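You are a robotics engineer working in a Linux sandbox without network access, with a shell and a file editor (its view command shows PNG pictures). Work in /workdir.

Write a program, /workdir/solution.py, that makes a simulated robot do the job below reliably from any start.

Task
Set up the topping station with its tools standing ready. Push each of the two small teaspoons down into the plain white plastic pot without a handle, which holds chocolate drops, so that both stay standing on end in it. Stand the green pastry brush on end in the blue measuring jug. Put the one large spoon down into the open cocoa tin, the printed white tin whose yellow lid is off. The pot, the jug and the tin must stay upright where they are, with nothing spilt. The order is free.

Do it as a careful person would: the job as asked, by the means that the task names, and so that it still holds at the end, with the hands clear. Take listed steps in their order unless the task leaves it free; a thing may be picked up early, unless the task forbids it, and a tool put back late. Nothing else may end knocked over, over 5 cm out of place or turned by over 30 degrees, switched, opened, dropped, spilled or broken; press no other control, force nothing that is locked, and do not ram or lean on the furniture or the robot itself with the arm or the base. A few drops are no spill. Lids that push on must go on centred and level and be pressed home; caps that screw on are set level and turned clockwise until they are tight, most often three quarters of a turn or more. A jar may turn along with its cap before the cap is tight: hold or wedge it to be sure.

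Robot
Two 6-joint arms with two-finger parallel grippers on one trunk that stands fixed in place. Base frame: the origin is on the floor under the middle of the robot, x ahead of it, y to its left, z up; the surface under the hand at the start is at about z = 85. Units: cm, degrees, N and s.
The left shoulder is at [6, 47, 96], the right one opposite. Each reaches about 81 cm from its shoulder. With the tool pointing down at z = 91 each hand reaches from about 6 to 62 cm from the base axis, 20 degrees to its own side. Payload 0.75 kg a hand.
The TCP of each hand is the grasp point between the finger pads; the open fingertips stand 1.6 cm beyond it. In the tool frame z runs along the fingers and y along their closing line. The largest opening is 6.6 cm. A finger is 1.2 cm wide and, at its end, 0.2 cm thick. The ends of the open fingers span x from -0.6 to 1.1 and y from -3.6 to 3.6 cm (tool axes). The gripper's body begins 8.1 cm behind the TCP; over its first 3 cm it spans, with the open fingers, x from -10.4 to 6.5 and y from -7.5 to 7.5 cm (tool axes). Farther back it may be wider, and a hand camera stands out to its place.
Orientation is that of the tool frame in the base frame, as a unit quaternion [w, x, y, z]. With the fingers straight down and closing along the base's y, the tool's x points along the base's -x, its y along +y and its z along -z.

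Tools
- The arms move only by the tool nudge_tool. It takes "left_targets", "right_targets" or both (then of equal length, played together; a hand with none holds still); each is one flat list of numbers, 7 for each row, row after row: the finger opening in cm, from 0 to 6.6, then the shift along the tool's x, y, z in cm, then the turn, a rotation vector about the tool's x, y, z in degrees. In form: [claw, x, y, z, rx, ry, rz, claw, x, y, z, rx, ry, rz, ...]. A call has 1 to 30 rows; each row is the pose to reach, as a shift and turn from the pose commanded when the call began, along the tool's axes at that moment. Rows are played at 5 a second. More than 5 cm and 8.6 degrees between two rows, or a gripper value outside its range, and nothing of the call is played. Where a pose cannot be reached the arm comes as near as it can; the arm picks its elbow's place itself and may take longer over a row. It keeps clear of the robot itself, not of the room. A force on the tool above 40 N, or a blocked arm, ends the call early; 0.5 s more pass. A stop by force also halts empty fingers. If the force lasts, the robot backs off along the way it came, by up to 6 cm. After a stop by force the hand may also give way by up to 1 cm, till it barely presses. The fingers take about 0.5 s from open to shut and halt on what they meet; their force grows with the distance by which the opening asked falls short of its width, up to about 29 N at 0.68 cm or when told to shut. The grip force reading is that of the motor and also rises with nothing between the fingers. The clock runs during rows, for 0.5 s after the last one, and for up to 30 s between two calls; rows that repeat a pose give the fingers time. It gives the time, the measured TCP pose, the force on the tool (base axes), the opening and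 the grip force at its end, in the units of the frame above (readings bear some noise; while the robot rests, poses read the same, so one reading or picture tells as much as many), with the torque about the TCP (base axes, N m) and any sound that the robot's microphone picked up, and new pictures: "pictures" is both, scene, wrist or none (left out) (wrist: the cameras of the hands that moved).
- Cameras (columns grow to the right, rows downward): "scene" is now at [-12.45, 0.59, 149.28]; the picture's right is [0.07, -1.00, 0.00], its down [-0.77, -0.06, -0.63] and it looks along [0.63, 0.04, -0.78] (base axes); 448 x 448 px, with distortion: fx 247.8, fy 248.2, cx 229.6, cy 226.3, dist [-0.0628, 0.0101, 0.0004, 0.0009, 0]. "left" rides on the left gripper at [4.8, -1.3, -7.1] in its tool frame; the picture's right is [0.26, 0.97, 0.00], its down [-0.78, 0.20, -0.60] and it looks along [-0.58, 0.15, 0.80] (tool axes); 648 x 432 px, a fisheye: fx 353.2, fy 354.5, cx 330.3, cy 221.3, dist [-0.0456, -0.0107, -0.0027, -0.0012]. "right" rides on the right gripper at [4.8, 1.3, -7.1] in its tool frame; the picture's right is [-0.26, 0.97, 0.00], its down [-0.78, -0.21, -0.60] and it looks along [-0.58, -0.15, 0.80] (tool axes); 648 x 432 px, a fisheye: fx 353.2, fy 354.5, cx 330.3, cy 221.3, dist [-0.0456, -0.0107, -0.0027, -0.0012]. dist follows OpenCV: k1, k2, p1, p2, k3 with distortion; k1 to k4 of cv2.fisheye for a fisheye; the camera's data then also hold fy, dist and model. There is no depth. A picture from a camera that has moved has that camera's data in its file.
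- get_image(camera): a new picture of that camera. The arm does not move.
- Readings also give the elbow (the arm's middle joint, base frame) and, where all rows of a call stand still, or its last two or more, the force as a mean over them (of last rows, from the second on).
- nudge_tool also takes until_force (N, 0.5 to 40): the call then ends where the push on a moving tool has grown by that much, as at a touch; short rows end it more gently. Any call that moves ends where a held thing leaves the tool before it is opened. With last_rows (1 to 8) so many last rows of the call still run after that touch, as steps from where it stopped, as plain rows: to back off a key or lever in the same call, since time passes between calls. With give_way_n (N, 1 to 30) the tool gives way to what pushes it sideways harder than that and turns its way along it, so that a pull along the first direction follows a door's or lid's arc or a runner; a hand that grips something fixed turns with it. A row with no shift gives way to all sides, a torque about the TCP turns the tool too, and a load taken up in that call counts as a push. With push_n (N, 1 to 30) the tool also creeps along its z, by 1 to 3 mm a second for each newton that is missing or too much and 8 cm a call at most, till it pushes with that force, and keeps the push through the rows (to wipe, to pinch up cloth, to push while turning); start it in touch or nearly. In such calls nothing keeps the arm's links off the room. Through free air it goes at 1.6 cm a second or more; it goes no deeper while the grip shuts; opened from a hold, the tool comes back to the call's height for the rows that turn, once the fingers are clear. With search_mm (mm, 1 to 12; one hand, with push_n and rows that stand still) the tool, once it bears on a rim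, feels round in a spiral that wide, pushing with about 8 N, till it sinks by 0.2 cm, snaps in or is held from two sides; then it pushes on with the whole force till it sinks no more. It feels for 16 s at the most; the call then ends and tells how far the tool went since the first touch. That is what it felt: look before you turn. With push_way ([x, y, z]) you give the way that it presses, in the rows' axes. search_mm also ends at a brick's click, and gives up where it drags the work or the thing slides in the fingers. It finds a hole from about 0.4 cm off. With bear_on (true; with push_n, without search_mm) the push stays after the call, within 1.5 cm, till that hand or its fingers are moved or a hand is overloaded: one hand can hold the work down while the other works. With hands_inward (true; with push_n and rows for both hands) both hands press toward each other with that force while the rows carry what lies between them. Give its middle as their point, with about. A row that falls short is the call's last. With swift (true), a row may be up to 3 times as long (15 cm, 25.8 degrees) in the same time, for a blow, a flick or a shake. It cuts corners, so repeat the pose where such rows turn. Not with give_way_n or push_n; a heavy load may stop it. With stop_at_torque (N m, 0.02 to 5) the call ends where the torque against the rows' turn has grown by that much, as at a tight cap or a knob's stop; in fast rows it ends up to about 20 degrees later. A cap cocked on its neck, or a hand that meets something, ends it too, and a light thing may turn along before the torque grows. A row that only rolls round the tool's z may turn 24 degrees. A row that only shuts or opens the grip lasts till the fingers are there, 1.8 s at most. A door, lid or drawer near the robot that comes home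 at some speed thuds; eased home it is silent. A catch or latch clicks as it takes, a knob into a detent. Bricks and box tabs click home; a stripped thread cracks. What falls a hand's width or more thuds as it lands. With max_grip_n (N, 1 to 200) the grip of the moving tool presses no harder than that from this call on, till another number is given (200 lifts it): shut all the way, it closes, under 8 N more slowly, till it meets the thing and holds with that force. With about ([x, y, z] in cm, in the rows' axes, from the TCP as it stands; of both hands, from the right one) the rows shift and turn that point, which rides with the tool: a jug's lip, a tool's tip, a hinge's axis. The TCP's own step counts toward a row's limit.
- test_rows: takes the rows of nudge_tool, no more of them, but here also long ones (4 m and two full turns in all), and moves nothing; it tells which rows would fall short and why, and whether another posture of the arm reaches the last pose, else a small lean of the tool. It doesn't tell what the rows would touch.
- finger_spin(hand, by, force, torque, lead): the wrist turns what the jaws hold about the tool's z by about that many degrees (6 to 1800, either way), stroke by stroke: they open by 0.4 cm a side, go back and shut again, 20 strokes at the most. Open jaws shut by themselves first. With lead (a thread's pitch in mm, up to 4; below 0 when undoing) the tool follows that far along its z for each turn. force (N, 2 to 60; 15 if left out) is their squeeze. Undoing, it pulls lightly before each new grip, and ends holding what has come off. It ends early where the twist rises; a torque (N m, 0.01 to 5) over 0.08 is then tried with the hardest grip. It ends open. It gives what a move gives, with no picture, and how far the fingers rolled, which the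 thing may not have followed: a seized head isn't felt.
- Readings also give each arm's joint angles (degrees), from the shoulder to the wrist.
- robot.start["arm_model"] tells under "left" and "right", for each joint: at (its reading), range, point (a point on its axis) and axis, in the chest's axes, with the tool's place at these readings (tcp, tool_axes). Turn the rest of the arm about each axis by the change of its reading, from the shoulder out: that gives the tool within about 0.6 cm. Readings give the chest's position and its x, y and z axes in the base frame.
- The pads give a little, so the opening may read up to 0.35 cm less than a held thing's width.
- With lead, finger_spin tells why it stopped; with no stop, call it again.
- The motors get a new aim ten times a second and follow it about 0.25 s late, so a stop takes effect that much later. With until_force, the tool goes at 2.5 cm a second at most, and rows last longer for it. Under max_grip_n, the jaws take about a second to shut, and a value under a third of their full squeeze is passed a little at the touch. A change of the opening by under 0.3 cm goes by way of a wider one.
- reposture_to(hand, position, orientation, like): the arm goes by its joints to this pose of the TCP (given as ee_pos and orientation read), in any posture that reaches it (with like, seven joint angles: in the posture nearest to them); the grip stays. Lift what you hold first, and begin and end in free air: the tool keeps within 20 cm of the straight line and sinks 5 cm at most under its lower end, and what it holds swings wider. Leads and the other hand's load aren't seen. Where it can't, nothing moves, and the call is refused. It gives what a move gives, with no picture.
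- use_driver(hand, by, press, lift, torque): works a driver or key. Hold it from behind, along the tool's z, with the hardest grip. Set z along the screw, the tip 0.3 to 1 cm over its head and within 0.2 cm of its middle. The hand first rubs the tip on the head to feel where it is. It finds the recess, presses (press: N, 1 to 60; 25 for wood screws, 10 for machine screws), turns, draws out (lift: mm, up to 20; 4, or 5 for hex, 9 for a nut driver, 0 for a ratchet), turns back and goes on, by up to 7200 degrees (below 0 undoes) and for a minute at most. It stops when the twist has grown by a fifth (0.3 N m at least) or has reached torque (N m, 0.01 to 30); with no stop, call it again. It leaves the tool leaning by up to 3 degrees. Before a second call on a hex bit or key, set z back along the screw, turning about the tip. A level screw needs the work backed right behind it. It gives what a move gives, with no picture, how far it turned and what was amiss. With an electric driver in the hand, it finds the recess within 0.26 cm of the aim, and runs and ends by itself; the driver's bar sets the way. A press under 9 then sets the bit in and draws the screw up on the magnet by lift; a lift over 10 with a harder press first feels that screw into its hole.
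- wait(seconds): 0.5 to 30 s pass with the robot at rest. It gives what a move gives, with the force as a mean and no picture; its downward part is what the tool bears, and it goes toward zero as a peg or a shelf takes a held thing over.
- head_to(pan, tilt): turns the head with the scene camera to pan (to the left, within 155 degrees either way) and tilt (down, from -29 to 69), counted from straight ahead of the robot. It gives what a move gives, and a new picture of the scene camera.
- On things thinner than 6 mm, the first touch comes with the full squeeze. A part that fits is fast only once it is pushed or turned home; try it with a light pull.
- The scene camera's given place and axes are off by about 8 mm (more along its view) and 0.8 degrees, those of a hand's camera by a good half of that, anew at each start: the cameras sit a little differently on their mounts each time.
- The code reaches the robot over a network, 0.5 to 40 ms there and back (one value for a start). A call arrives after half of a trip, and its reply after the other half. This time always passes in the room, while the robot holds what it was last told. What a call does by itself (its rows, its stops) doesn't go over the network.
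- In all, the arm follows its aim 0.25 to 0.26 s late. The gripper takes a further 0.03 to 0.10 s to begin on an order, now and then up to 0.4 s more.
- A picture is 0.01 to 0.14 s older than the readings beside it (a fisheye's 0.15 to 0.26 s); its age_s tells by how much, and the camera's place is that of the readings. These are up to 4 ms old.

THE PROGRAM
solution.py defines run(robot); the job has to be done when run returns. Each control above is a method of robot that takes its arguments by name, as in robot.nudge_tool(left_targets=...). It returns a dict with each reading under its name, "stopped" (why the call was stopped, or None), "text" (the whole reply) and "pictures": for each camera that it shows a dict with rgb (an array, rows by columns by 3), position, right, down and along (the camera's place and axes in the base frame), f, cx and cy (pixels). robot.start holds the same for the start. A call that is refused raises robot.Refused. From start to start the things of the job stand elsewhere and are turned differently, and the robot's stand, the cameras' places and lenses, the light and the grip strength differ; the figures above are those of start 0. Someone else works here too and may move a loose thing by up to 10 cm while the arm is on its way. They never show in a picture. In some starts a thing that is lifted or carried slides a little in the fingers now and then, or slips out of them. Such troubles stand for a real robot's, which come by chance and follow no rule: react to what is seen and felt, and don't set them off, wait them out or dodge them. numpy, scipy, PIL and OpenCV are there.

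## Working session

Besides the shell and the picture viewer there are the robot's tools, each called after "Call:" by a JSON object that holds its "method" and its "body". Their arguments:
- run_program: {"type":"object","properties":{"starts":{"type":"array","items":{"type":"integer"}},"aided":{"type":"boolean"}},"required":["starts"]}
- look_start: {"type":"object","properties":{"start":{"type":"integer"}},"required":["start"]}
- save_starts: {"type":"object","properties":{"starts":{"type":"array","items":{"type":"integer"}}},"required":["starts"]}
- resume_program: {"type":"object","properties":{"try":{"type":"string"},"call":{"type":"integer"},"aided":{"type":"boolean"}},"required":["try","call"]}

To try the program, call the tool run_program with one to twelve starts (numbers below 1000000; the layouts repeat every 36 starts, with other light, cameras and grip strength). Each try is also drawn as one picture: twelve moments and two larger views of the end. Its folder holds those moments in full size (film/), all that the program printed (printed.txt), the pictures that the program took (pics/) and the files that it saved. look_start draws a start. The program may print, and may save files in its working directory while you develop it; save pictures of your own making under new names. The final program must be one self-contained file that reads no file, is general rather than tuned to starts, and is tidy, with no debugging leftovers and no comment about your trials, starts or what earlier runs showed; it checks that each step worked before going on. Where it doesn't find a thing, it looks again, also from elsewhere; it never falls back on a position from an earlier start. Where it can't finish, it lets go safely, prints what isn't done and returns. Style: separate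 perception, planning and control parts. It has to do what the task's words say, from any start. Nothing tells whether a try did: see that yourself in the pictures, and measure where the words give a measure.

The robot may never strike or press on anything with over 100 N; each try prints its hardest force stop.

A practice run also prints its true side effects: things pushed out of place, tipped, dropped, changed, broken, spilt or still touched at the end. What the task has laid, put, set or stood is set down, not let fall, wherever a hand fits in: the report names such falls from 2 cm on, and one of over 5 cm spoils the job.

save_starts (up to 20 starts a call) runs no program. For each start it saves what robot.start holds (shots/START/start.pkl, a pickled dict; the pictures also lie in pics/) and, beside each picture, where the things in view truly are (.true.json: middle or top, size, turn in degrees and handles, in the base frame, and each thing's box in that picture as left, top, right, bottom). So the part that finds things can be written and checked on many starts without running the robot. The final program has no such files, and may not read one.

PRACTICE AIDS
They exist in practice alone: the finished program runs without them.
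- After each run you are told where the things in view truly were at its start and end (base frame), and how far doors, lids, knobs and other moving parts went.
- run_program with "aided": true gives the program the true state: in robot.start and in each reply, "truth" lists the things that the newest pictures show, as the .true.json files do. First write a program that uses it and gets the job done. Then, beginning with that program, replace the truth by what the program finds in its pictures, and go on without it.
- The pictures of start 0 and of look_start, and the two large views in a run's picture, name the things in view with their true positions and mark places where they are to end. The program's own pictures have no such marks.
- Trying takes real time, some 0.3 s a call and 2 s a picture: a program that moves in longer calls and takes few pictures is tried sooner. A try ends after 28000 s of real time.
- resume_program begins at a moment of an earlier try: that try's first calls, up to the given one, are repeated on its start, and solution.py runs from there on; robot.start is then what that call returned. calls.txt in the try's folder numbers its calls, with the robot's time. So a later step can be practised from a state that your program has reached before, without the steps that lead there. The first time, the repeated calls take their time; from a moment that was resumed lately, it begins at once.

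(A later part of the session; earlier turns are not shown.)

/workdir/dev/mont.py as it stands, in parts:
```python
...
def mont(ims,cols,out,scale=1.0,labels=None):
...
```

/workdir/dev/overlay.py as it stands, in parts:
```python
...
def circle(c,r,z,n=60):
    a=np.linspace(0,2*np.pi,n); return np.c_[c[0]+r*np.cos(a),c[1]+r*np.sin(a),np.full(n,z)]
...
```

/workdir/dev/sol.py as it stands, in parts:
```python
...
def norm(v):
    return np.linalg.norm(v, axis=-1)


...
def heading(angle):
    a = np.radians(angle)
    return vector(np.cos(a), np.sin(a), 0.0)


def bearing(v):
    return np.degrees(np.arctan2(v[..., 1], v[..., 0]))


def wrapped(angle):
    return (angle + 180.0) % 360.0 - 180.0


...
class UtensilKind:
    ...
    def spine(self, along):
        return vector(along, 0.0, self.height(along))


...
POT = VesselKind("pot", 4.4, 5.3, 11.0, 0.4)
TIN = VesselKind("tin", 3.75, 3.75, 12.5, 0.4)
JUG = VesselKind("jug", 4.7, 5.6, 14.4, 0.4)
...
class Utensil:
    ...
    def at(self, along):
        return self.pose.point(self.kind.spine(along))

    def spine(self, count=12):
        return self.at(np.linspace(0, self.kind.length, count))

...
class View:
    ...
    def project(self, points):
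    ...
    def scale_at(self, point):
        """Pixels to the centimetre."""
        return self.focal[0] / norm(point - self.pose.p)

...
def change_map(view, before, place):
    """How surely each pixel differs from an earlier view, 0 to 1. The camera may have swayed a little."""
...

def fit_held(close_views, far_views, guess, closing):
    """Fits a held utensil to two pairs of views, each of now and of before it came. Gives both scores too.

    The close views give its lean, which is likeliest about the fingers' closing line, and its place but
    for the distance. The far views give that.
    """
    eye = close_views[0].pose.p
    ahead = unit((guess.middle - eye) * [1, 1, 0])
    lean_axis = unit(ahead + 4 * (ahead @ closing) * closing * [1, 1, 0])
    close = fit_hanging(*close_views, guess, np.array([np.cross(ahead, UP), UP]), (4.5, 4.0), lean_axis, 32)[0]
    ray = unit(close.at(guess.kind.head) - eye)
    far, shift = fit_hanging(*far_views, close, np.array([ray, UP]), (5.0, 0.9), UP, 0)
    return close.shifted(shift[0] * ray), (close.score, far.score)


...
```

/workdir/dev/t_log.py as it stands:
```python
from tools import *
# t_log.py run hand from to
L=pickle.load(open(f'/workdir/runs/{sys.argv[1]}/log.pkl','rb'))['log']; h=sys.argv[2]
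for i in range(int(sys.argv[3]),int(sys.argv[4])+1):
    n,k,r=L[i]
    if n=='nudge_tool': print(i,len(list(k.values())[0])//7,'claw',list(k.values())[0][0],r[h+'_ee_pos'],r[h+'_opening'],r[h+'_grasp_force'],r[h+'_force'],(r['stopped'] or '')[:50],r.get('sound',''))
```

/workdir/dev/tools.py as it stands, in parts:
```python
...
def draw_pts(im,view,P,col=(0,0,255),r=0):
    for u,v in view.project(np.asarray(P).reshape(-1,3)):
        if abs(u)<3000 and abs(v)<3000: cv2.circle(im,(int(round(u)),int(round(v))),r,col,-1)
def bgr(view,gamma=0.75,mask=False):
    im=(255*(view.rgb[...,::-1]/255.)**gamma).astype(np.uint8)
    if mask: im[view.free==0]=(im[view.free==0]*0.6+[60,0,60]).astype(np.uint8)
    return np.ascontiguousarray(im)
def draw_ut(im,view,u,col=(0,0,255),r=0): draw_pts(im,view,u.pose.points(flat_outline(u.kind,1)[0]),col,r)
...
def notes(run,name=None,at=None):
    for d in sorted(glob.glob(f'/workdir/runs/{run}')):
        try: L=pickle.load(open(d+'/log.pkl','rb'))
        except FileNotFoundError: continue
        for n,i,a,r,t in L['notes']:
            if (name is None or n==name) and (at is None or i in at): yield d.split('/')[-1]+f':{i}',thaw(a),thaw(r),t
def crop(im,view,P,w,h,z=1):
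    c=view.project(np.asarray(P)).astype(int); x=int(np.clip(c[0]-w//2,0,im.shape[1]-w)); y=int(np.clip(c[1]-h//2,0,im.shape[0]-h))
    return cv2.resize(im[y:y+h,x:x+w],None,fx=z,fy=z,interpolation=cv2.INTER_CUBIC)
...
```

```bash
cd /workdir; cp -r src /tmp/src012; cat runs/012_start0/trace.txt runs/012_start13/trace.txt | cut -c1-190
```

```text
[4]  vessels jug0.46[ 51.  -27.4] tin0.57[51.2 23.7] pot0.39[66.5 -6.7]
[4]  scene t0.48(36,-5,10) t0.42(34,5,16) b0.39(29,-20,81) s0.31(33,33,-142) t0.17(90,-56,179)
[4]  plan teaspoon right side 1 tilt 20 cost 5.2 
[7]    wrist t0.58(32,-5,5) t0.16(31,3,30)
[7]  plan teaspoon right side -1 tilt 28 cost 4.3 
[10]    handle 0.53 [ 1.  -1.4] -1 z85.0
[13]    handle 0.56 [ 0.5 -0. ] -0 z85.0
[26]    handle 0.62 [0.9 0.1] -1 z84.7
[29]   taken 0.79 hold 2.9
[29]    stand cost 2.8
[31]    align 0.60
[35]    sure 0.54
[35]    held 0.48 0.00 off [ 0.9  0.5 -0.6] rot [ 2.8 -9.1]
[35] TROUBLE ('the teaspoon is not seen in the hand',)
[54]  scene t0.40(33,4,16) s0.38(32,32,-143) b0.37(27,-21,81) t0.31(46,-1,81)
[54]  plan teaspoon right side 1 tilt 28 cost 4.6 
[56]    wrist t0.45(31,4,13) s0.16(22,2,83)
[56]  plan teaspoon right side 1 tilt 28 cost 4.5 
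[58]    handle 0.68 [ 1.1 -0.5] -0 z85.0
[61]    handle 0.75 [ 0.3 -0.2] 0 z85.0
[72]    handle 0.79 [ 0.3 -0.1] -0 z84.6
[75]   taken 0.77 hold 2.8
[75]    stand cost 3.7
[77]    align 0.73
[81]    sure 0.66
[81]    held 0.44 0.22 off [ 0.4 -0.3 -0.3] rot [ 6. -7.]
[81]    belief [ 0.4  1.6 22.3] tilt 99 ERR [-1.   0.8 -0.4] true tilt 99
[84]    sure 0.61
[84]    held 0.42 0.53 off [ 0.8 -0.9 -0.6] rot [-0.6  0.6]
[84]    belief [-1.  -0.8 22.2] tilt 98 ERR [-0.3  0.  -0.6] true tilt 97
[87]    sure 0.60
[87]    held 0.37 0.52 off [-0.2  0.1 -0. ] rot [ 1.  -0.9]
[87]    belief [-1.8  0.3 22.8] tilt 100 ERR [-0.4  0.1 -0.6] true tilt 98
[109]    lowered [ 0.1 -0.1 -0.2] open 0.76 error [ 1.  -1.2 -0.9]
[112]    standing 0.29 lean 20 placed [-3.2  0.1  7.1] true (array([-3.8, -0.1,  7.4]), 102)
[116]  scene b0.37(27,-21,81) s0.34(32,32,-143) t0.33(46,-1,80) t0.22(89,-57,-176)
[116]  plan teaspoon right side -1 tilt 28 cost 5.7 
[118]    wrist t0.53(45,1,81)
[118]  plan teaspoon right side -1 tilt 28 cost 5.6 
[120]    handle 0.71 [-0.1 -1.3] -1 z85.0
[124]    handle 0.65 [-0.  -0.4] -1 z85.0
[131]    handle 0.61 [-1.   0.1] 0 z85.8
[141]    handle 0.61 [-0.2 -0.1] -1 z86.0
[144]   taken 0.72 hold 3.5
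[144]    stand cost 5.5
[146]    align 0.65
[150]    sure 0.51
[150]    held 0.57 0.32 off [ 0.3 -0.9 -0. ] rot [ 1.6 -4.8]
[150]    belief [ 1.9 -1.8 22.8] tilt 95 ERR [-0.4 -0.3 -0.5] true tilt 89
[153]    sure 0.52
[153]    held 0.42 0.32 off [-0.2 -0.  -0. ] rot [ 0.2 -0.6]
[153]    belief [ 0.5 -1.5 22.7] tilt 95 ERR [-0.4 -0.4 -0.5] true tilt 89
[176]    lowered [ 0.  -0.2 -0.1] open 0.74 error [ 0.1 -0.9 -0. ]
[179]    standing 0.33 lean 29 placed [ 0.8 -3.2  7.2] true (array([ 2.8, -1.7,  7.1]), 71)
[183]  scene b0.40(27,-21,81) s0.30(32,33,-143) t0.20(88,-57,-178)
[183]  plan spoon left side 1 tilt 14 cost 0.1 
[185]    wrist s0.55(30,33,-140)
[185]  plan spoon left side 1 tilt 14 cost 0.1 
[187]    handle 0.80 [0.3 0.7] -1 z85.0
[190]    handle 0.78 [0.  0.2] -0 z85.0
[200]    handle 0.85 [0.1 0.2] -0 z85.1
[203]   taken 0.95 hold 5.2
[203]    stand cost 0.0
[205]    align 0.57
[209]    sure 0.51
[209]    held 0.36 0.34 off [ 1.2 -1.1  0.7] rot [ 5.4 -3.8]
[209]    belief [ 1.4 -1.  27.2] tilt 86 ERR [ 0.  -0.5 -0.2] true tilt 95
[212]    sure 0.53
[212]    held 0.30 0.37 off [-0.5 -0.4 -0.1] rot [ 0.5 -0.3]
[212]    belief [-0.8 -1.6 26.6] tilt 86 ERR [-0.5 -0.7 -0.4] true tilt 95
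[233]    lowered [-0.1 -0.2  0.2] open 0.97 error [ 0.7 -1.4  0.6]
[236]    standing 0.58 lean 3 placed [-0.3 -1.  10. ] true (array([ 0. , -1.2,  9.9]), 84)
[240]  scene b0.40(27,-21,81) t0.16(87,-57,177)
[240]  plan brush right side -1 tilt 5 cost 0.1 
[242]    wrist b0.62(26,-18,79)
[242]  plan brush right side -1 tilt 5 cost 0.1 
[244]    handle 0.60 [-1.7 -1.1] -2 z85.0
[247]    handle 0.57 [ 0.3 -0.5] -0 z85.0
[256]    handle 0.50 [ 0.  -0.2] -0 z85.3 frozen
[259]   taken 2.23 hold 3.6
[259]    stand cost 0.0
[261]    align 0.55
[265]    sure 0.51
[265]    held 0.63 0.67 off [-0.6 -1.  -1.9] rot [-0.8  1.1]
[265]    belief [ 0.9  0.2 27.8] tilt 80 ERR [-0.1 -0.8 -0.9] true tilt 79
[268]    sure 0.52
[268]    held 0.55 0.63 off [ 0.   0.1 -0.6] rot [ 0.2 -0.3]
[268]    belief [ 1.6  1.5 29. ] tilt 81 ERR [-0.1 -0.8 -1.6] true tilt 81
[293]    lowered [ 0.1  0.1 -1.1] open 2.14 error [-0.5 -0.9 -2.5]
[296]    standing 0.58 lean 6 placed [2.7 2.7 9.7] true (array([ 1.6,  3.8, 10.7]), 79)
[4]  vessels jug0.51[ 70.3 -38.8] tin0.51[60.  -5.6] pot0.49[ 58.5 -19.7]
[4]  scene t0.57(32,-6,90) s0.43(44,6,54) t0.43(42,-20,121) b0.38(39,-47,-74)
[4]  plan teaspoon right side -1 tilt 36 cost 1.5 
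[6]    wrist t0.41(31,-7,90) s0.41(43,4,54) t0.15(28,-17,-90)
[6]  plan teaspoon right side -1 tilt 36 cost 1.5 
[8]    handle 0.58 [ 1.7 -0.3] 1 z85.0
[11]    handle 0.55 [ 0.  -0.2] -1 z85.0
[20]    handle 0.49 [-0.5 -0. ] -0 z85.4
[30]    handle 0.49 [ 0.2 -0.1] 1 z85.4
[33]   taken 0.76 hold 3.3
[33]    stand cost 1.0
[35]    align 0.48
[39]    sure 0.41
[39]    held 0.48 0.53 off [-0.1  0.6 -0.2] rot [ 1.1 -1.1]
[39]    belief [ 1.6  1.1 22.7] tilt 88 ERR [-0.3  0.5 -0.6] true tilt 87
[62]    lowered [ 0.3  0.1 -0.5] open 0.76 error [-0.1  0.6 -0.2]
[65]    standing 0.41 lean 12 placed [3.2 1.1 6.9] true (array([3.8, 0.9, 7.3]), 79)
[69]  scene t0.45(42,-19,122) s0.44(44,6,54) b0.37(39,-47,-74) t0.16(78,-18,-33)
[69]  plan teaspoon right side 1 tilt -24 cost 5.7 RELAY
[71]    wrist t0.53(41,-20,123) s0.19(28,-14,-84)
[71]  plan teaspoon right side 1 tilt -24 cost 5.6 RELAY
[73]    handle 0.72 [-0.2 -0.1] -2 z85.0
[76]    handle 0.67 [-0.4 -0.3] -1 z85.0
[86]    handle 0.65 [ 0.2 -0.2] -0 z85.2
[89]   taken 0.62 hold 4.6
[106]  scene t0.59(38,-20,101) s0.44(45,6,53) b0.34(39,-47,-74) t0.15(77,-18,-33)
[106]  plan teaspoon right side -1 tilt 28 cost 1.1 
[108]    wrist t0.44(37,-19,101) s0.16(28,-7,-86)
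[108]  plan teaspoon right side -1 tilt 28 cost 1.1 
[110]    handle 0.66 [ 0.6 -0.6] 0 z85.0
[113]    handle 0.63 [ 0.  -0.2] 1 z85.0
[121]    handle 0.55 [-0.4 -0. ] -0 z85.4
[124]   taken 0.69 hold 3.9
[124]    stand cost 1.9
[126]    align 0.47
[130]    sure 0.42
[130]    held 0.30 0.45 off [-0.5  0.2 -0.3] rot [ 2.5 -1.9]
[130]    belief [-1.1  1.8 22.7] tilt 89 ERR [-0.3  0.4 -0.5] true tilt 85
[152]    lowered [ 0.1  0.4 -0.3] open 0.69 error [-0.5  0.2 -0.3]
[155]    standing 0.50 lean 39 placed [-1.3  3.1  7.1] true (array([-0.8,  3.3,  7.1]), 74)
[159]  scene s0.45(44,6,54) b0.35(39,-47,-73) s0.23(42,4,-147)
[159]  plan spoon right side -1 tilt 23 cost 3.2 
[161]    wrist s0.45(44,6,54)
[161]  plan spoon right side -1 tilt 23 cost 3.3 
[163]    handle 0.57 [-0.6 -0.5] -1 z85.0
[166]    handle 0.57 [ 0.2 -0.1] -0 z85.0
[176]    handle 0.41 [ 0.  -0.1] 0 z84.8 frozen
[179]   taken 0.99 hold 5.9
[179]    stand cost 2.8
[181]    align 0.63
[185]  MOVED jug0.51[ 70.2 -38.7] tin0.51[59.9 -5.5] pot0.35[ 56.6 -19.3]
[185] TROUBLE ('a vessel was moved',)
[190]  MOVED jug0.51[ 70.2 -38.7] tin0.51[59.9 -5.5] pot0.48[ 58.9 -19.7]
[190]  scene b0.35(38,-47,-75) t0.17(58,-25,156)
[190]    stand cost 2.7
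[192]    align 0.67
[196]    sure 0.61
[196]    held 0.50 0.07 off [-0.9  1.6 -0.9] rot [ 1.9 -9.1]
[196] TROUBLE ('the spoon is not seen in the hand',)
[215]  scene s0.50(38,1,121) b0.39(38,-47,-74)
[215]  plan spoon right side 1 tilt 23 cost 2.8 
[217]    wrist s0.58(37,0,121) s0.21(27,5,87)
[217]  plan spoon right side 1 tilt 23 cost 2.8 
[219]    handle 0.69 [-0.2 -0.1] -1 z85.0
[222]    handle 0.73 [ 0.2 -0.2] 0 z85.0
[232]    handle 0.72 [ 0.2 -0.1] 0 z85.3
[235]   taken 0.97 hold 5.1
[235]    stand cost 2.4
[237]    align 0.61
[241]  MOVED jug0.51[ 70.2 -38.7] tin0.51[59.9 -5.5] pot0.34[ 57.3 -19.6]
[241] TROUBLE ('a vessel was moved',)
[246]  MOVED jug0.51[ 70.2 -38.7] tin0.51[59.9 -5.5] pot0.51[ 58.9 -19.8]
[246]  scene b0.39(39,-47,-73) s0.16(81,-57,-150)
[246]    stand cost 2.4
[248]    align 0.62
[252]    sure 0.55
[252]    held 0.43 0.10 off [-0.3  2.  -0.4] rot [ 0.1 -0.6]
[252] TROUBLE ('the spoon is not seen in the hand',)
[272]  scene s0.49(42,-0,99) b0.34(39,-47,-73)
[272]  plan brush right side -1 tilt 5 cost 0.1 
[274]    wrist b0.57(37,-46,-75)
[274]  plan brush right side -1 tilt 5 cost 0.1 
[276]    handle 0.62 [0.1 0.5] -0 z85.0
[279]    handle 0.55 [0.2 0.2] 0 z85.0
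[289]    handle 0.52 [0.  0.1] -0 z85.1 frozen
[290] TROUBLE ('the right arm was stopped: stopped in row 1 (right hand): the force on the tool passed its limit at 44 N (the readings are from after the stop); the commanded pose is now the
[295]  scene s0.48(42,0,102) b0.40(38,-47,-72)
[295]  plan brush right side 1 tilt 5 cost 0.3 
[297]    wrist b0.47(36,-46,-73)
[297]  plan brush right side 1 tilt 5 cost 0.3 
[299]    handle 0.69 [0.2 0.8] 2 z85.0
[302]    handle 0.69 [0.  0.1] 0 z85.0
[312]    handle 0.51 [0.  0.1] 0 z85.1
[313] TROUBLE ('the right arm was stopped: stopped in row 1 (right hand): the force on the tool passed its limit at 49 N (the readings are from after the stop); the commanded pose is now the
[318]  scene s0.46(42,0,102) b0.45(38,-47,-66)
[318]  plan spoon right side 1 tilt 14 cost 3.0 
[320]    wrist s0.52(42,-0,100)
[320]  plan spoon right side 1 tilt 14 cost 2.8 
[322]    handle 0.75 [ 0.2 -0.1] -1 z85.0
[325]    handle 0.73 [ 0.  -0.2] 0 z85.0
[335]    handle 0.82 [ 0.3 -0.2] 0 z85.1
[338]   taken 0.94 hold 5.3
[338]    stand cost 2.5
[340]    align 0.62
[344]    sure 0.55
[344]    held 0.48 0.08 off [-1.6  3.1  0. ] rot [ 1.2 -5.3]
[344] TROUBLE ('the spoon is not seen in the hand',)
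[365]  scene b0.46(38,-47,-67) s0.43(42,-0,82) t0.20(80,63,-138)
[365]  plan spoon right side -1 tilt 32 cost 2.9 
[367]    wrist t0.51(42,-0,78) s0.21(40,-7,87)
[367] TROUBLE ('it is not where it seemed to be',)
```

View /workdir/runs/012_start0/film.png

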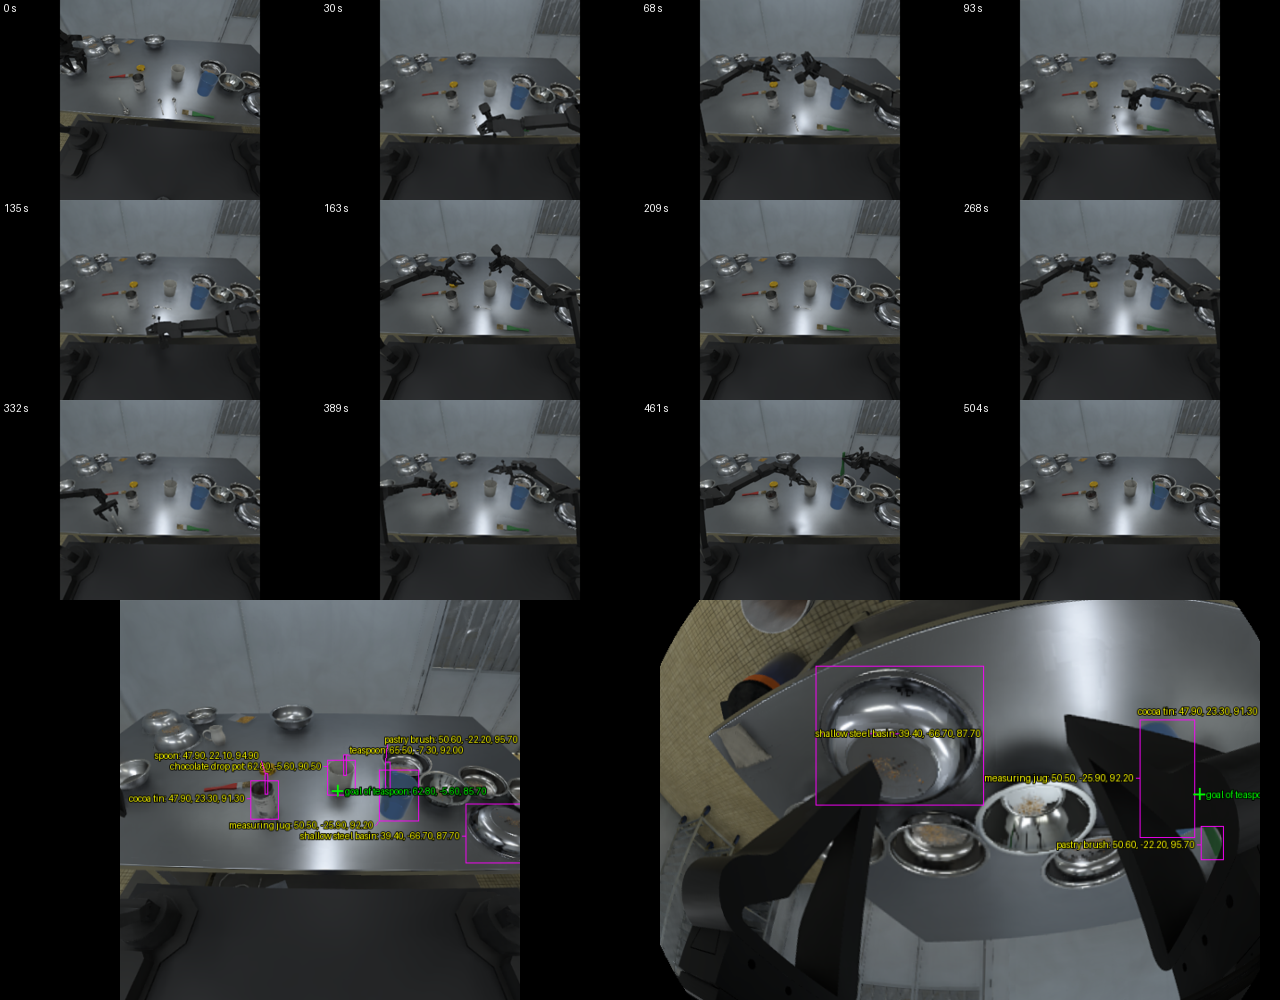

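```bash
cd /workdir; cat runs/012_start27/trace.txt runs/012_start32/trace.txt | cut -c1-150 | grep -v "sure\|align\|stand cost\|wrist"; cd dev; python t_log.py 012_start13 right 279 293;  python t_log.py 012_start0 right 252 259; python t_log.py 012_start0 right 280 294
```

```text
[4]  vessels jug0.67[ 57.7 -26.1] tin0.66[66.4 19.8] pot0.50[59.2  6.3]
[4]  scene s0.44(49,39,150) b0.43(52,-7,0) t0.43(33,15,-11) t0.35(41,0,-9)
[4]  plan teaspoon left side -1 tilt 28 cost 2.1 
[6]  plan teaspoon left side -1 tilt 28 cost 1.7 
[8]    handle 0.51 [0.  1.1] 1 z85.0
[12]    handle 0.52 [-0.6  0.2] 1 z85.0
[23]    handle 0.47 [0.1 0.2] -1 z84.9
[26]   taken 0.83 hold 3.4
[32]    held 0.56 0.28 off [-2.6 -1.4 -0.9] rot [-8.3 -3.9]
[32]    belief [-2.8 -3.6 21.8] tilt 96 ERR [-0.7 -0.6  1.6] true tilt 101
[35]    held 0.62 0.45 off [ 1.   0.8 -1.2] rot [-5.9 -2.8]
[35]    belief [-0.3 -0.2 21.8] tilt 101 ERR [ 0.2 -0.2  0.6] true tilt 100
[38]    held 0.64 0.36 off [-0.  -0.2  0.4] rot [3.4 1.6]
[38]    belief [-1.8  0.2 23.3] tilt 95 ERR [ 0.  -0.4  1. ] true tilt 98
[56]    lowered [-0.1 -0.2  0.6] open 0.83 error [-1.7 -0.8 -1.6]
[59]    standing 0.27 lean 13 placed [-3.  -1.   7.9] true (array([-3.6, -1.1,  7.3]), 97)
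[63]  scene b0.43(49,-8,0) s0.38(46,38,151) t0.32(39,-0,-9)
[63]  plan teaspoon left side 1 tilt 36 cost 2.8 
[65]  plan teaspoon left side 1 tilt 36 cost 2.8 
[67]    handle 0.69 [2.4 0.6] 0 z85.0
[70]    handle 0.15 [1.4 0.1] -1 z85.0
[70] TROUBLE ('the teaspoon is no longer under the hand',)
[74]  scene s0.42(46,38,151) b0.42(49,-8,-1) t0.35(48,-2,-6)
[74]  plan teaspoon left side -1 tilt 36 cost 3.0 
[76]  plan teaspoon left side -1 tilt 36 cost 4.1 
[78]    handle 0.55 [-0.7  0.8] -1 z85.0
[81]    handle 0.56 [0.2 0.3] 1 z85.0
[91]    handle 0.47 [0.5 0.1] -0 z85.0
[94]   taken 0.75 hold 3.0
[101]    held 0.62 0.41 off [-1.2 -1.3  0. ] rot [2.4 2.1]
[101]    belief [-2.4  0.4 23. ] tilt 100 ERR [ 0.4 -0.3  1.1] true tilt 105
[104]    held 0.56 0.39 off [-0.3 -0.  -0.5] rot [-3.1 -2.7]
[104]    belief [-1.   1.4 22.5] tilt 107 ERR [ 0.4 -0.4  0.6] true tilt 108
[126]    lowered [ 0.3  0.1 -0.1] open 0.78 error [-1.5 -1.3 -0.5]
[129]    standing 0.31 lean 16 placed [-1.6  3.4  7.2] true (array([-2.3,  3.3,  7.3]), 108)
[134]  scene s0.43(47,38,150) b0.42(49,-8,0)
[134]  plan spoon left side 1 tilt 14 cost 0.1 
[136]  plan spoon left side 1 tilt 14 cost 1.1 
[138]    handle 0.76 [ 0.8 -0.4] 1 z85.0
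[141]    handle 0.71 [ 0.2 -0.3] 0 z85.0
[152]    handle 0.78 [-0.5 -0.3] 1 z84.9
[155]   taken 0.98 hold 5.8
[160]    held 0.57 0.48 off [-0.3 -0.1 -1.4] rot [-3.2 -3.9]
[160]    belief [ 0.8 -1.4 25.4] tilt 91 ERR [-0.1  0.2  0.2] true tilt 86
[165]    held 0.60 0.35 off [ 0.   0.8 -0.2] rot [-1.5 -1.9]
[165]    belief [ 0.3 -0.9 26.3] tilt 90 ERR [-0.1  0.7  0. ] true tilt 82
[189]    lowered [-0.1 -0.3 -1. ] open 0.98 error [-0.3  0.7 -1.6]
[192]    standing 0.34 lean 1 placed [-0.3 -0.3  8.9] true (array([ 0. , -2.3,  9.6]), 73)
[196]  scene b0.42(49,-8,0)
[196]  plan brush right side -1 tilt 5 cost 0.1 
[198]  plan brush right side -1 tilt 5 cost 0.1 
[200]    handle 0.59 [ 0.  -0.5] -0 z85.0
[203]    handle 0.56 [-0.6 -0.1] 0 z85.0
[213]    handle 0.51 [ 0. -0.] 0 z85.1 frozen
[216]   taken 2.16 hold 3.6
[222]    held 0.72 0.69 off [-0.6  1.  -1.4] rot [-0.3  0.4]
[222]    belief [ 1.1  2.4 28.4] tilt 80 ERR [-0.4 -0.3 -0.8] true tilt 79
[225]    held 0.68 0.72 off [ 0.1 -0.1 -0.5] rot [-1.   1.3]
[225]    belief [ 1.3  1.3 29.1] tilt 79 ERR [-0.5 -0.4 -1.3] true tilt 79
[250]    lowered [-0.   0.2 -1.9] open 2.16 error [-0.5  0.9 -1.9]
[253]    standing 0.58 lean 6 placed [2.6 2.7 8.9] true (array([ 3.4,  2.9, 10.8]), 83)
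[4]  vessels jug0.44[ 62.9 -32.1] tin0.54[52.3  5.1] pot0.42[61.9 -9.6]
[4]  scene s0.48(41,20,13) t0.46(43,-11,42) t0.43(29,0,110) b0.41(33,-39,-0) t0.18(68,66,-58) s0.18(31,-37,9)
[4]  plan teaspoon right side -1 tilt 28 cost 2.0 
[6]  plan teaspoon right side -1 tilt 28 cost 1.9 
[8]    handle 0.72 [-0.3 -0.8] -1 z85.0
[11]    handle 0.66 [ 0.1 -0.1] -1 z85.0
[22]    handle 0.64 [ 0.3 -0.2] 0 z84.8
[25]   taken 0.76 hold 3.2
[31]    held 0.57 0.45 off [-1.1 -0.8 -0.3] rot [ 3.  -3.1]
[31]    belief [-0.6  1.2 22.7] tilt 91 ERR [-0.3 -0.2 -0.5] true tilt 90
[54]    lowered [-0.   0.2 -0.6] open 0.76 error [-1.1 -0.8 -0.3]
[57]    standing 0.22 lean 2 placed [-1.4  2.8  6.8] true (array([-1.1,  3.3,  7.3]), 83)
[61]  scene t0.45(30,0,109) s0.43(41,20,12) b0.40(34,-39,-0) s0.17(31,-37,10)
[61]  plan teaspoon right side -1 tilt 28 cost 2.2 
[63]  plan teaspoon right side -1 tilt 28 cost 2.1 
[65]    handle 0.75 [-0.1 -0.6] -0 z85.0
[68]    handle 0.73 [ 0.2 -0.2] -0 z85.0
[80]    handle 0.68 [-0.6 -0. ] -0 z85.3
[90]    handle 0.67 [ 0.2 -0. ] 0 z85.3
[93]   taken 0.76 hold 3.4
[99]    held 0.56 0.39 off [-1.3 -0.7  0.3] rot [ 2.5 -3.3]
[99]    belief [ 0.6 -0.1 23.2] tilt 91 ERR [-0.7 -0.2 -0.1] true tilt 87
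[113] TROUBLE ('the teaspoon does not go down',)
[133]  scene s0.44(41,20,13) t0.43(46,-10,79) b0.42(34,-39,-0) s0.17(31,-37,11)
[133]  plan teaspoon right side 1 tilt 28 cost 3.3 
[135]  plan teaspoon right side 1 tilt 28 cost 3.3 
[137]    handle 0.80 [-0.4 -0.6] -0 z85.0
[140]    handle 0.82 [-0.1 -0.2] -0 z85.0
[151]    handle 0.80 [-0.  -0.1] -0 z85.1
[154]   taken 0.76 hold 3.0
[160]    held 0.66 0.48 off [-0.6 -0.4 -0.1] rot [ 1.3 -1.6]
[160]    belief [ 1.1 -0.8 22.7] tilt 92 ERR [ 0.1  0.  -0.2] true tilt 90
[182]    lowered [ 0.3 -0.2 -0.2] open 0.76 error [-0.6 -0.4 -0.1]
[185]    standing 0.32 lean 7 placed [ 3.  -1.3  7.2] true (array([ 3.7, -1. ,  7.4]), 83)
[189]  scene s0.44(41,20,12) b0.40(34,-39,-0) s0.17(31,-37,12)
[189]  plan spoon left side 1 tilt 14 cost 0.1 
[191]  plan spoon left side 1 tilt 14 cost 0.1 
[193]    handle 0.78 [-0.6 -0.7] -0 z85.0
[196]    handle 0.74 [ 0.  -0.1] -0 z85.0
[206]    handle 0.85 [ 0.1 -0.1] 0 z85.2
[209]   taken 0.97 hold 5.3
[215]    held 0.55 0.31 off [ 1.  -1.   0.3] rot [3. 2.]
[215]    belief [ 1.3 -1.9 27.1] tilt 83 ERR [-0.2 -0.6 -0.4] true tilt 87
[238]    lowered [-0.3 -0.4 -0.5] open 0.97 error [ 1.  -1.   0.3]
[241]    standing 0.33 lean 12 placed [-0.1 -1.2  9.3] true (array([ 1. , -1.8,  9.5]), 73)
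[245]  scene b0.41(33,-39,-1) t0.31(74,1,-18) t0.23(31,-37,10) t0.20(67,67,-60) t0.18(74,-55,-173)
[245]  plan brush right side -1 tilt 5 cost 0.1 
[247]  plan brush right side -1 tilt 5 cost 0.1 
[249]    handle 0.65 [ 0.  -0.4] -1 z85.0
[252]    handle 0.57 [ 0.9 -0.1] -1 z85.0
[262]    handle 0.45 [ 0.  -0.1] -0 z84.9 frozen
[265]   taken 2.27 hold 3.7
[271]    held 0.59 0.68 off [-0.7 -0.4 -0.9] rot [ 1.7 -1.9]
[271]    belief [ 1.1  1.4 28.6] tilt 83 ERR [-0.4 -0.2 -1.4] true tilt 83
[295]    lowered [ 0.   0.1 -1.1] open 2.23 error [-0.7 -0.4 -0.9]
[298]    standing 0.69 lean 11 placed [2.7 2.5 9.7] true (array([ 3. ,  2.9, 10.6]), 77)
280 4 claw 5.4 [35.6, -39.47, 88.18] 5.38 0.1 [1.3, 1.2, 6.9]  
281 2 claw 5.4 [35.58, -39.47, 87.83] 5.38 0.2 [0.1, 0.8, 6.5]  
282 2 claw 5.4 [35.66, -39.4, 87.6] 5.38 0.0 [1.3, 0.5, 6.9]  
283 2 claw 5.4 [35.65, -39.46, 87.26] 5.38 0.1 [0.2, 1.7, 7.1]  
284 2 claw 5.4 [35.7, -39.46, 86.99] 5.38 0.0 [0.5, 1.2, 7.3]  
285 2 claw 5.4 [35.68, -39.45, 86.8] 5.43 0.6 [1.8, 1.7, 13.7]  
286 2 claw 5.4 [35.71, -39.45, 86.79] 5.47 1.7 [2.1, 1.5, 23.6]  
287 2 claw 5.4 [35.75, -39.46, 86.8] 5.52 3.3 [2.1, 3.0, 32.4]  
288 1 claw 5.4 [35.71, -39.46, 86.8] 5.45 2.1 [-1.9, -0.5, 17.7]  
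290 2 claw 0.0 [35.07, -39.6, 86.78] 3.27 0.0 [-8.0, -1.8, -1.6] stopped in row 1 (right hand): the force on the to 
291 2 claw 4.87 [35.06, -39.63, 86.79] 4.85 0.0 [0.9, -1.0, 0.7]  
292 14 claw 4.87 [35.28, -39.53, 104.32] 4.85 0.0 [2.4, -0.2, -8.1]  
293 14 claw 4.87 [18.59, -46.94, 116.85] 4.85 0.1 [4.3, -2.5, -5.4]  
252 2 claw 5.4 [26.25, -26.05, 87.0] 5.38 0.0 [1.2, 1.2, 13.3]  
253 2 claw 5.4 [26.26, -26.04, 86.99] 5.38 0.0 [0.9, -1.5, 24.1]  
254 2 claw 5.4 [26.28, -26.04, 86.98] 5.42 0.9 [0.5, -4.2, 31.8]  
255 1 claw 5.4 [26.27, -26.05, 86.99] 5.42 0.3 [-0.3, -0.6, 14.7]  
257 2 claw 0.0 [26.24, -26.03, 86.91] 2.23 28.9 [2.2, 0.6, 10.0]  
258 4 claw 0.0 [26.15, -26.14, 88.84] 2.23 29.1 [0.3, 1.2, -10.4]  
259 8 claw 0.0 [26.21, -26.21, 97.82] 2.23 29.2 [1.1, 1.2, -9.5]  
280 2 claw 0.0 [52.01, -23.98, 107.03] 2.14 28.4 [0.8, -0.4, 5.4]  
281 2 claw 0.0 [52.03, -23.95, 106.66] 2.14 29.0 [1.4, 1.2, 5.7]  
282 2 claw 0.0 [52.06, -23.97, 106.49] 2.14 28.5 [1.0, 0.7, 6.2]  
283 2 claw 0.0 [52.03, -23.95, 106.13] 2.14 29.2 [-1.1, 1.3, 5.3]  
284 2 claw 0.0 [52.0, -23.99, 105.84] 2.14 29.1 [1.0, 0.8, 5.6]  
285 2 claw 0.0 [52.08, -23.97, 105.48] 2.14 28.7 [0.1, 0.4, 6.5]  
286 2 claw 0.0 [52.06, -23.98, 105.22] 2.14 28.9 [0.9, 0.9, 4.9]  
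287 2 claw 0.0 [52.07, -23.91, 104.91] 2.14 29.3 [-0.1, 1.0, 6.5]  
288 2 claw 0.0 [52.07, -23.97, 104.67] 2.14 29.0 [0.9, 0.9, 6.6]  
289 2 claw 0.0 [52.04, -23.94, 104.27] 2.14 29.3 [-1.6, 0.5, 6.6]  
290 2 claw 0.0 [52.1, -23.92, 104.26] 2.14 29.1 [0.6, -0.2, 7.6]  
291 2 claw 0.0 [52.09, -23.92, 104.25] 2.14 29.0 [1.5, 0.5, 8.9]  
292 2 claw 0.0 [52.09, -23.91, 104.24] 2.14 29.3 [1.4, 0.1, 9.6]  
293 1 claw 0.0 [52.07, -23.95, 104.23] 2.14 29.4 [-1.3, -1.4, 2.2]  
294 2 claw 3.74 [52.03, -23.99, 103.94] 3.74 0.0 [-2.6, -1.2, 1.3]  
```

```bash
cd /workdir/dev; cat mont.py; cat > t8.py <<'EOF'
from tools import *
# held fits: t8.py run:call ...
ims=[];labs=[]
for spec in sys.argv[1:]:
    run,i=spec.split(':')
    for tag,(c,f,g,cl),r,T in notes(run,'fit_held',[int(i)]):
        s,sc=fit_held(c,f,g,cl); print(tag,np.round(sc,2),s.at(g.kind.hold)-g.at(g.kind.hold))
        for vw,b in (c,f):
            w=min(int(30*vw.scale_at(g.middle)),430); z=280/w
            dm=cv2.cvtColor((change_map(vw,b,g.middle)*255).astype(np.uint8),cv2.COLOR_GRAY2BGR)
            P=g.at(g.kind.length*0.65); cc=vw.project(P).astype(int); o=np.array([np.clip(cc[0]-w//2,0,dm.shape[1]-w),np.clip(cc[1]-w//2,0,dm.shape[0]-w)])
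            for k,src in enumerate((bgr(vw),dm)):
                im=crop(src,vw,P,w,w,z)
                if k:
                    for p in (vw.project(s.spine(9))-o)*z: cv2.circle(im,(int(p[0]),int(p[1])),1,(0,0,255),-1)
                ims.append(im[:280,:280]); labs.append(tag[9:])
        break
mont(ims,4,'m.png',labels=labs)
EOF
rm -f m.png; python t8.py 012_start0:35 012_start13:196 012_start13:252 012_start13:344
```

```text
import sys,cv2,numpy as np
def mont(ims,cols,out,scale=1.0,labels=None):
    h=max(i.shape[0] for i in ims); w=max(i.shape[1] for i in ims)
    rows=(len(ims)+cols-1)//cols; M=np.zeros((rows*h,cols*w,3),np.uint8)
    for k,i in enumerate(ims):
        i=np.ascontiguousarray(i)
        if i.ndim==2: i=cv2.cvtColor(i,cv2.COLOR_GRAY2BGR)
        if labels: i=i.copy(); cv2.putText(i,str(labels[k]),(4,16),0,0.5,(0,255,255),1)
        M[k//cols*h:k//cols*h+i.shape[0],k%cols*w:k%cols*w+i.shape[1]]=i
    if scale!=1: M=cv2.resize(M,None,fx=scale,fy=scale,interpolation=cv2.INTER_AREA if scale<1 else cv2.INTER_CUBIC)
    cv2.imwrite(out,M)
if __name__=='__main__':
    mont([cv2.imread(f) for f in sys.argv[4:]],int(sys.argv[1]),sys.argv[3],float(sys.argv[2]),[f.split('/')[-1] for f in sys.argv[4:]])
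012_start0:35 [0.48 0.  ] [ 0.93  0.52 -0.6 ]
012_start13:196 [0.5  0.07] [-0.86  1.64 -0.93]
012_start13:252 [0.43 0.1 ] [-0.31  2.   -0.38]
012_start13:344 [0.48 0.08] [-1.6   3.1   0.04]
```

View /workdir/dev/m.png

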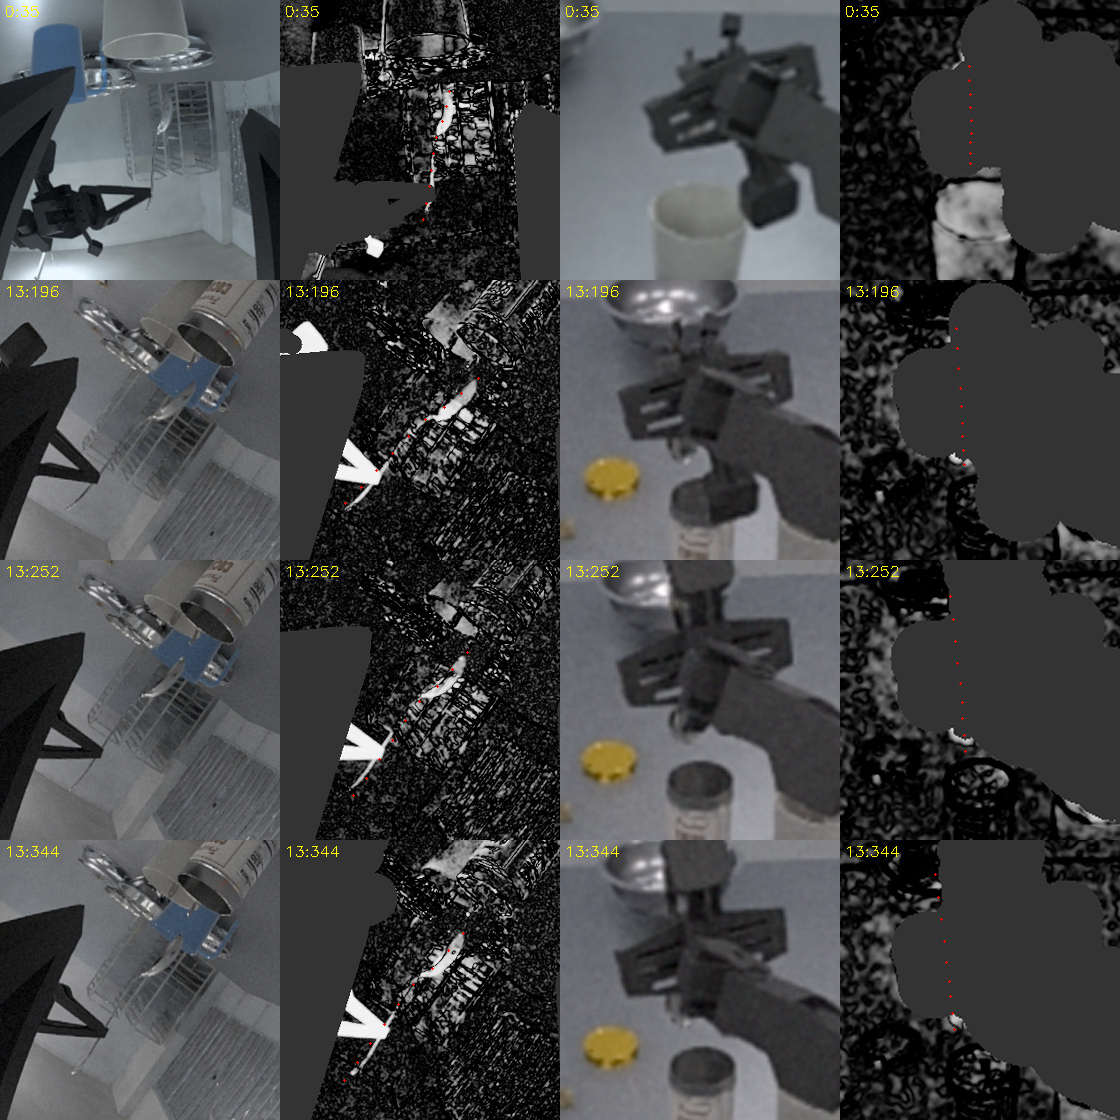

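```bash
cd /workdir/dev; python t_log.py 012_start32 right 100 114 | cut -c1-90; cat > t_creep.py <<'EOF'
from tools import *
for d in sorted(glob.glob(f'/workdir/runs/{sys.argv[1]}')):
    L=pickle.load(open(d+'/log.pkl','rb'))['log']; print(d[-11:]); S={}
    for n,k,r in L:
        T=r.get('truth') or []
        if not r.get('pictures'): continue
        for kind,nm in((POT,'teaspoon'),(TIN,'spoon'),(JUG,'pastry brush')):
            v=[t for t in T if t['name'].endswith(kind.name)]
            if not v: continue
            foot=np.array([*v[0]['centre'][:2],85])-(1.5*heading(v[0]['yaw']) if kind is JUG else 0)
            for t in T:
                c=np.array(t['centre'])-foot
                if t['name']==nm and 4<c[2]<12 and norm(c[:2])<6:
                    key=next((k for k in S if k[0]==nm and abs(wrapped(k[1]-bearing(c)))<35),(nm,round(bearing(c))))
                    S.setdefault(key,[]).append((r['clock'],norm(c[:2]),c[2],t['tilt'],t['yaw']))
    for k,v in S.items(): print('  ',k,' | '.join('%.0fs r%.1f z%.1f t%d y%d'%v[i] for i in sorted(set(np.linspace(0,len(v)-1,5).astype(int)))))
EOF
python t_creep.py '012*'; python - <<'EOF'
import sys; sys.path.insert(0,'/workdir/dev')
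from tools import *
L=pickle.load(open('/workdir/runs/012_start0/log.pkl','rb'))['log']; print([t for t in L[240][2]['truth'] if 'teasp' in t['name'] or 'pot' in t['name']])
ims=[]
for tag,(T,v,k,a),r,t in notes('012_start13','utensils_in',[367]):
    im=bgr(v,mask=True)
    for u in r: draw_ut(im,v,u)
    ims.append(im)
for tag,(c,f,g,cl),r,T in notes('012_start0','fit_held',[268]):
    im=bgr(c[0]); draw_pts(im,c[0],r[0].spine(8),r=1); ims.append(im)
mont(ims,2,'/workdir/dev/m.png')
EOF
```

```text
100 4 claw 0.0 [64.49, -10.84, 111.9] 0.76 21.7 [-29.5, -12.7, -12.6]  
101 3 claw 0.0 [64.63, -10.77, 111.17] 0.76 21.4 [32.8, 16.1, 9.7]  
102 2 claw 0.0 [64.66, -10.79, 110.12] 0.76 21.5 [32.8, 16.3, 9.2]  
103 2 claw 0.0 [64.55, -10.82, 109.18] 0.76 21.6 [31.6, 15.9, 7.6]  
104 2 claw 0.0 [64.65, -10.78, 108.36] 0.76 21.4 [29.8, 13.9, 6.5]  
105 2 claw 0.0 [64.66, -10.84, 107.34] 0.76 21.5 [30.5, 15.3, 6.3]  
106 2 claw 0.0 [64.7, -10.86, 106.58] 0.76 21.1 [29.2, 13.2, 5.2]  
107 2 claw 0.0 [64.69, -10.84, 105.93] 0.76 21.1 [22.7, 10.3, 3.3]  
108 14 claw 0.0 [66.1, -11.12, 99.09] 0.76 21.6 [1.7, 1.6, 5.1]  
109 3 claw 0.0 [65.9, -11.25, 98.74] 0.76 22.0 [28.1, 11.9, -0.9]  
110 2 claw 0.0 [65.91, -11.26, 98.77] 0.76 21.5 [24.2, 11.3, -1.7]  
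111 2 claw 0.0 [65.95, -11.37, 98.53] 0.76 21.7 [25.4, 11.0, -2.8]  
112 2 claw 0.0 [65.95, -11.37, 98.48] 0.76 21.5 [24.9, 10.3, -1.0]  
113 1 claw 0.0 [65.95, -11.43, 98.41] 0.76 21.7 [22.0, 9.8, -4.0]  
114 20 claw 6.6 [65.9, -11.44, 98.53] 0.76 21.6 [18.3, 7.9, -4.1]  
/012_start0
[{'name': 'teaspoon', 'centre': [65.6, -7.3, 92.1], 'size': [14.0, 2.9, 1.4], 'yaw': 177.0, 'tilt': 71, 'foot_top_z': [85.1, 99.0], 'handles': [[66.2, -7.3, 93.9]]}, {'name': 'chocolate drop pot', 'centre': [62.8, -5.6, 90.5], 'size': [11.0, 10.7, 11.0], 'yaw': 132.0, 'tilt': 0, 'foot_top_z': [85.0, 96.0]}, {'name': 'teaspoon', 'centre': [60.1, -3.8, 92.0], 'size': [14.0, 2.9, 1.4], 'yaw': -63.0, 'tilt': 82, 'foot_top_z': [84.9, 99.1], 'handles': [[59.8, -3.1, 93.8]]}]Traceback (most recent call last):
  File "/workdir/dev/t_creep.py", line 15, in <module>
    S.setdefault(key,[]).append((r['clock'],norm(c[:2]),c[2],t['tilt'],t['yaw']))
                                 ~^^^^^^^^^
KeyError: 'clock'
```

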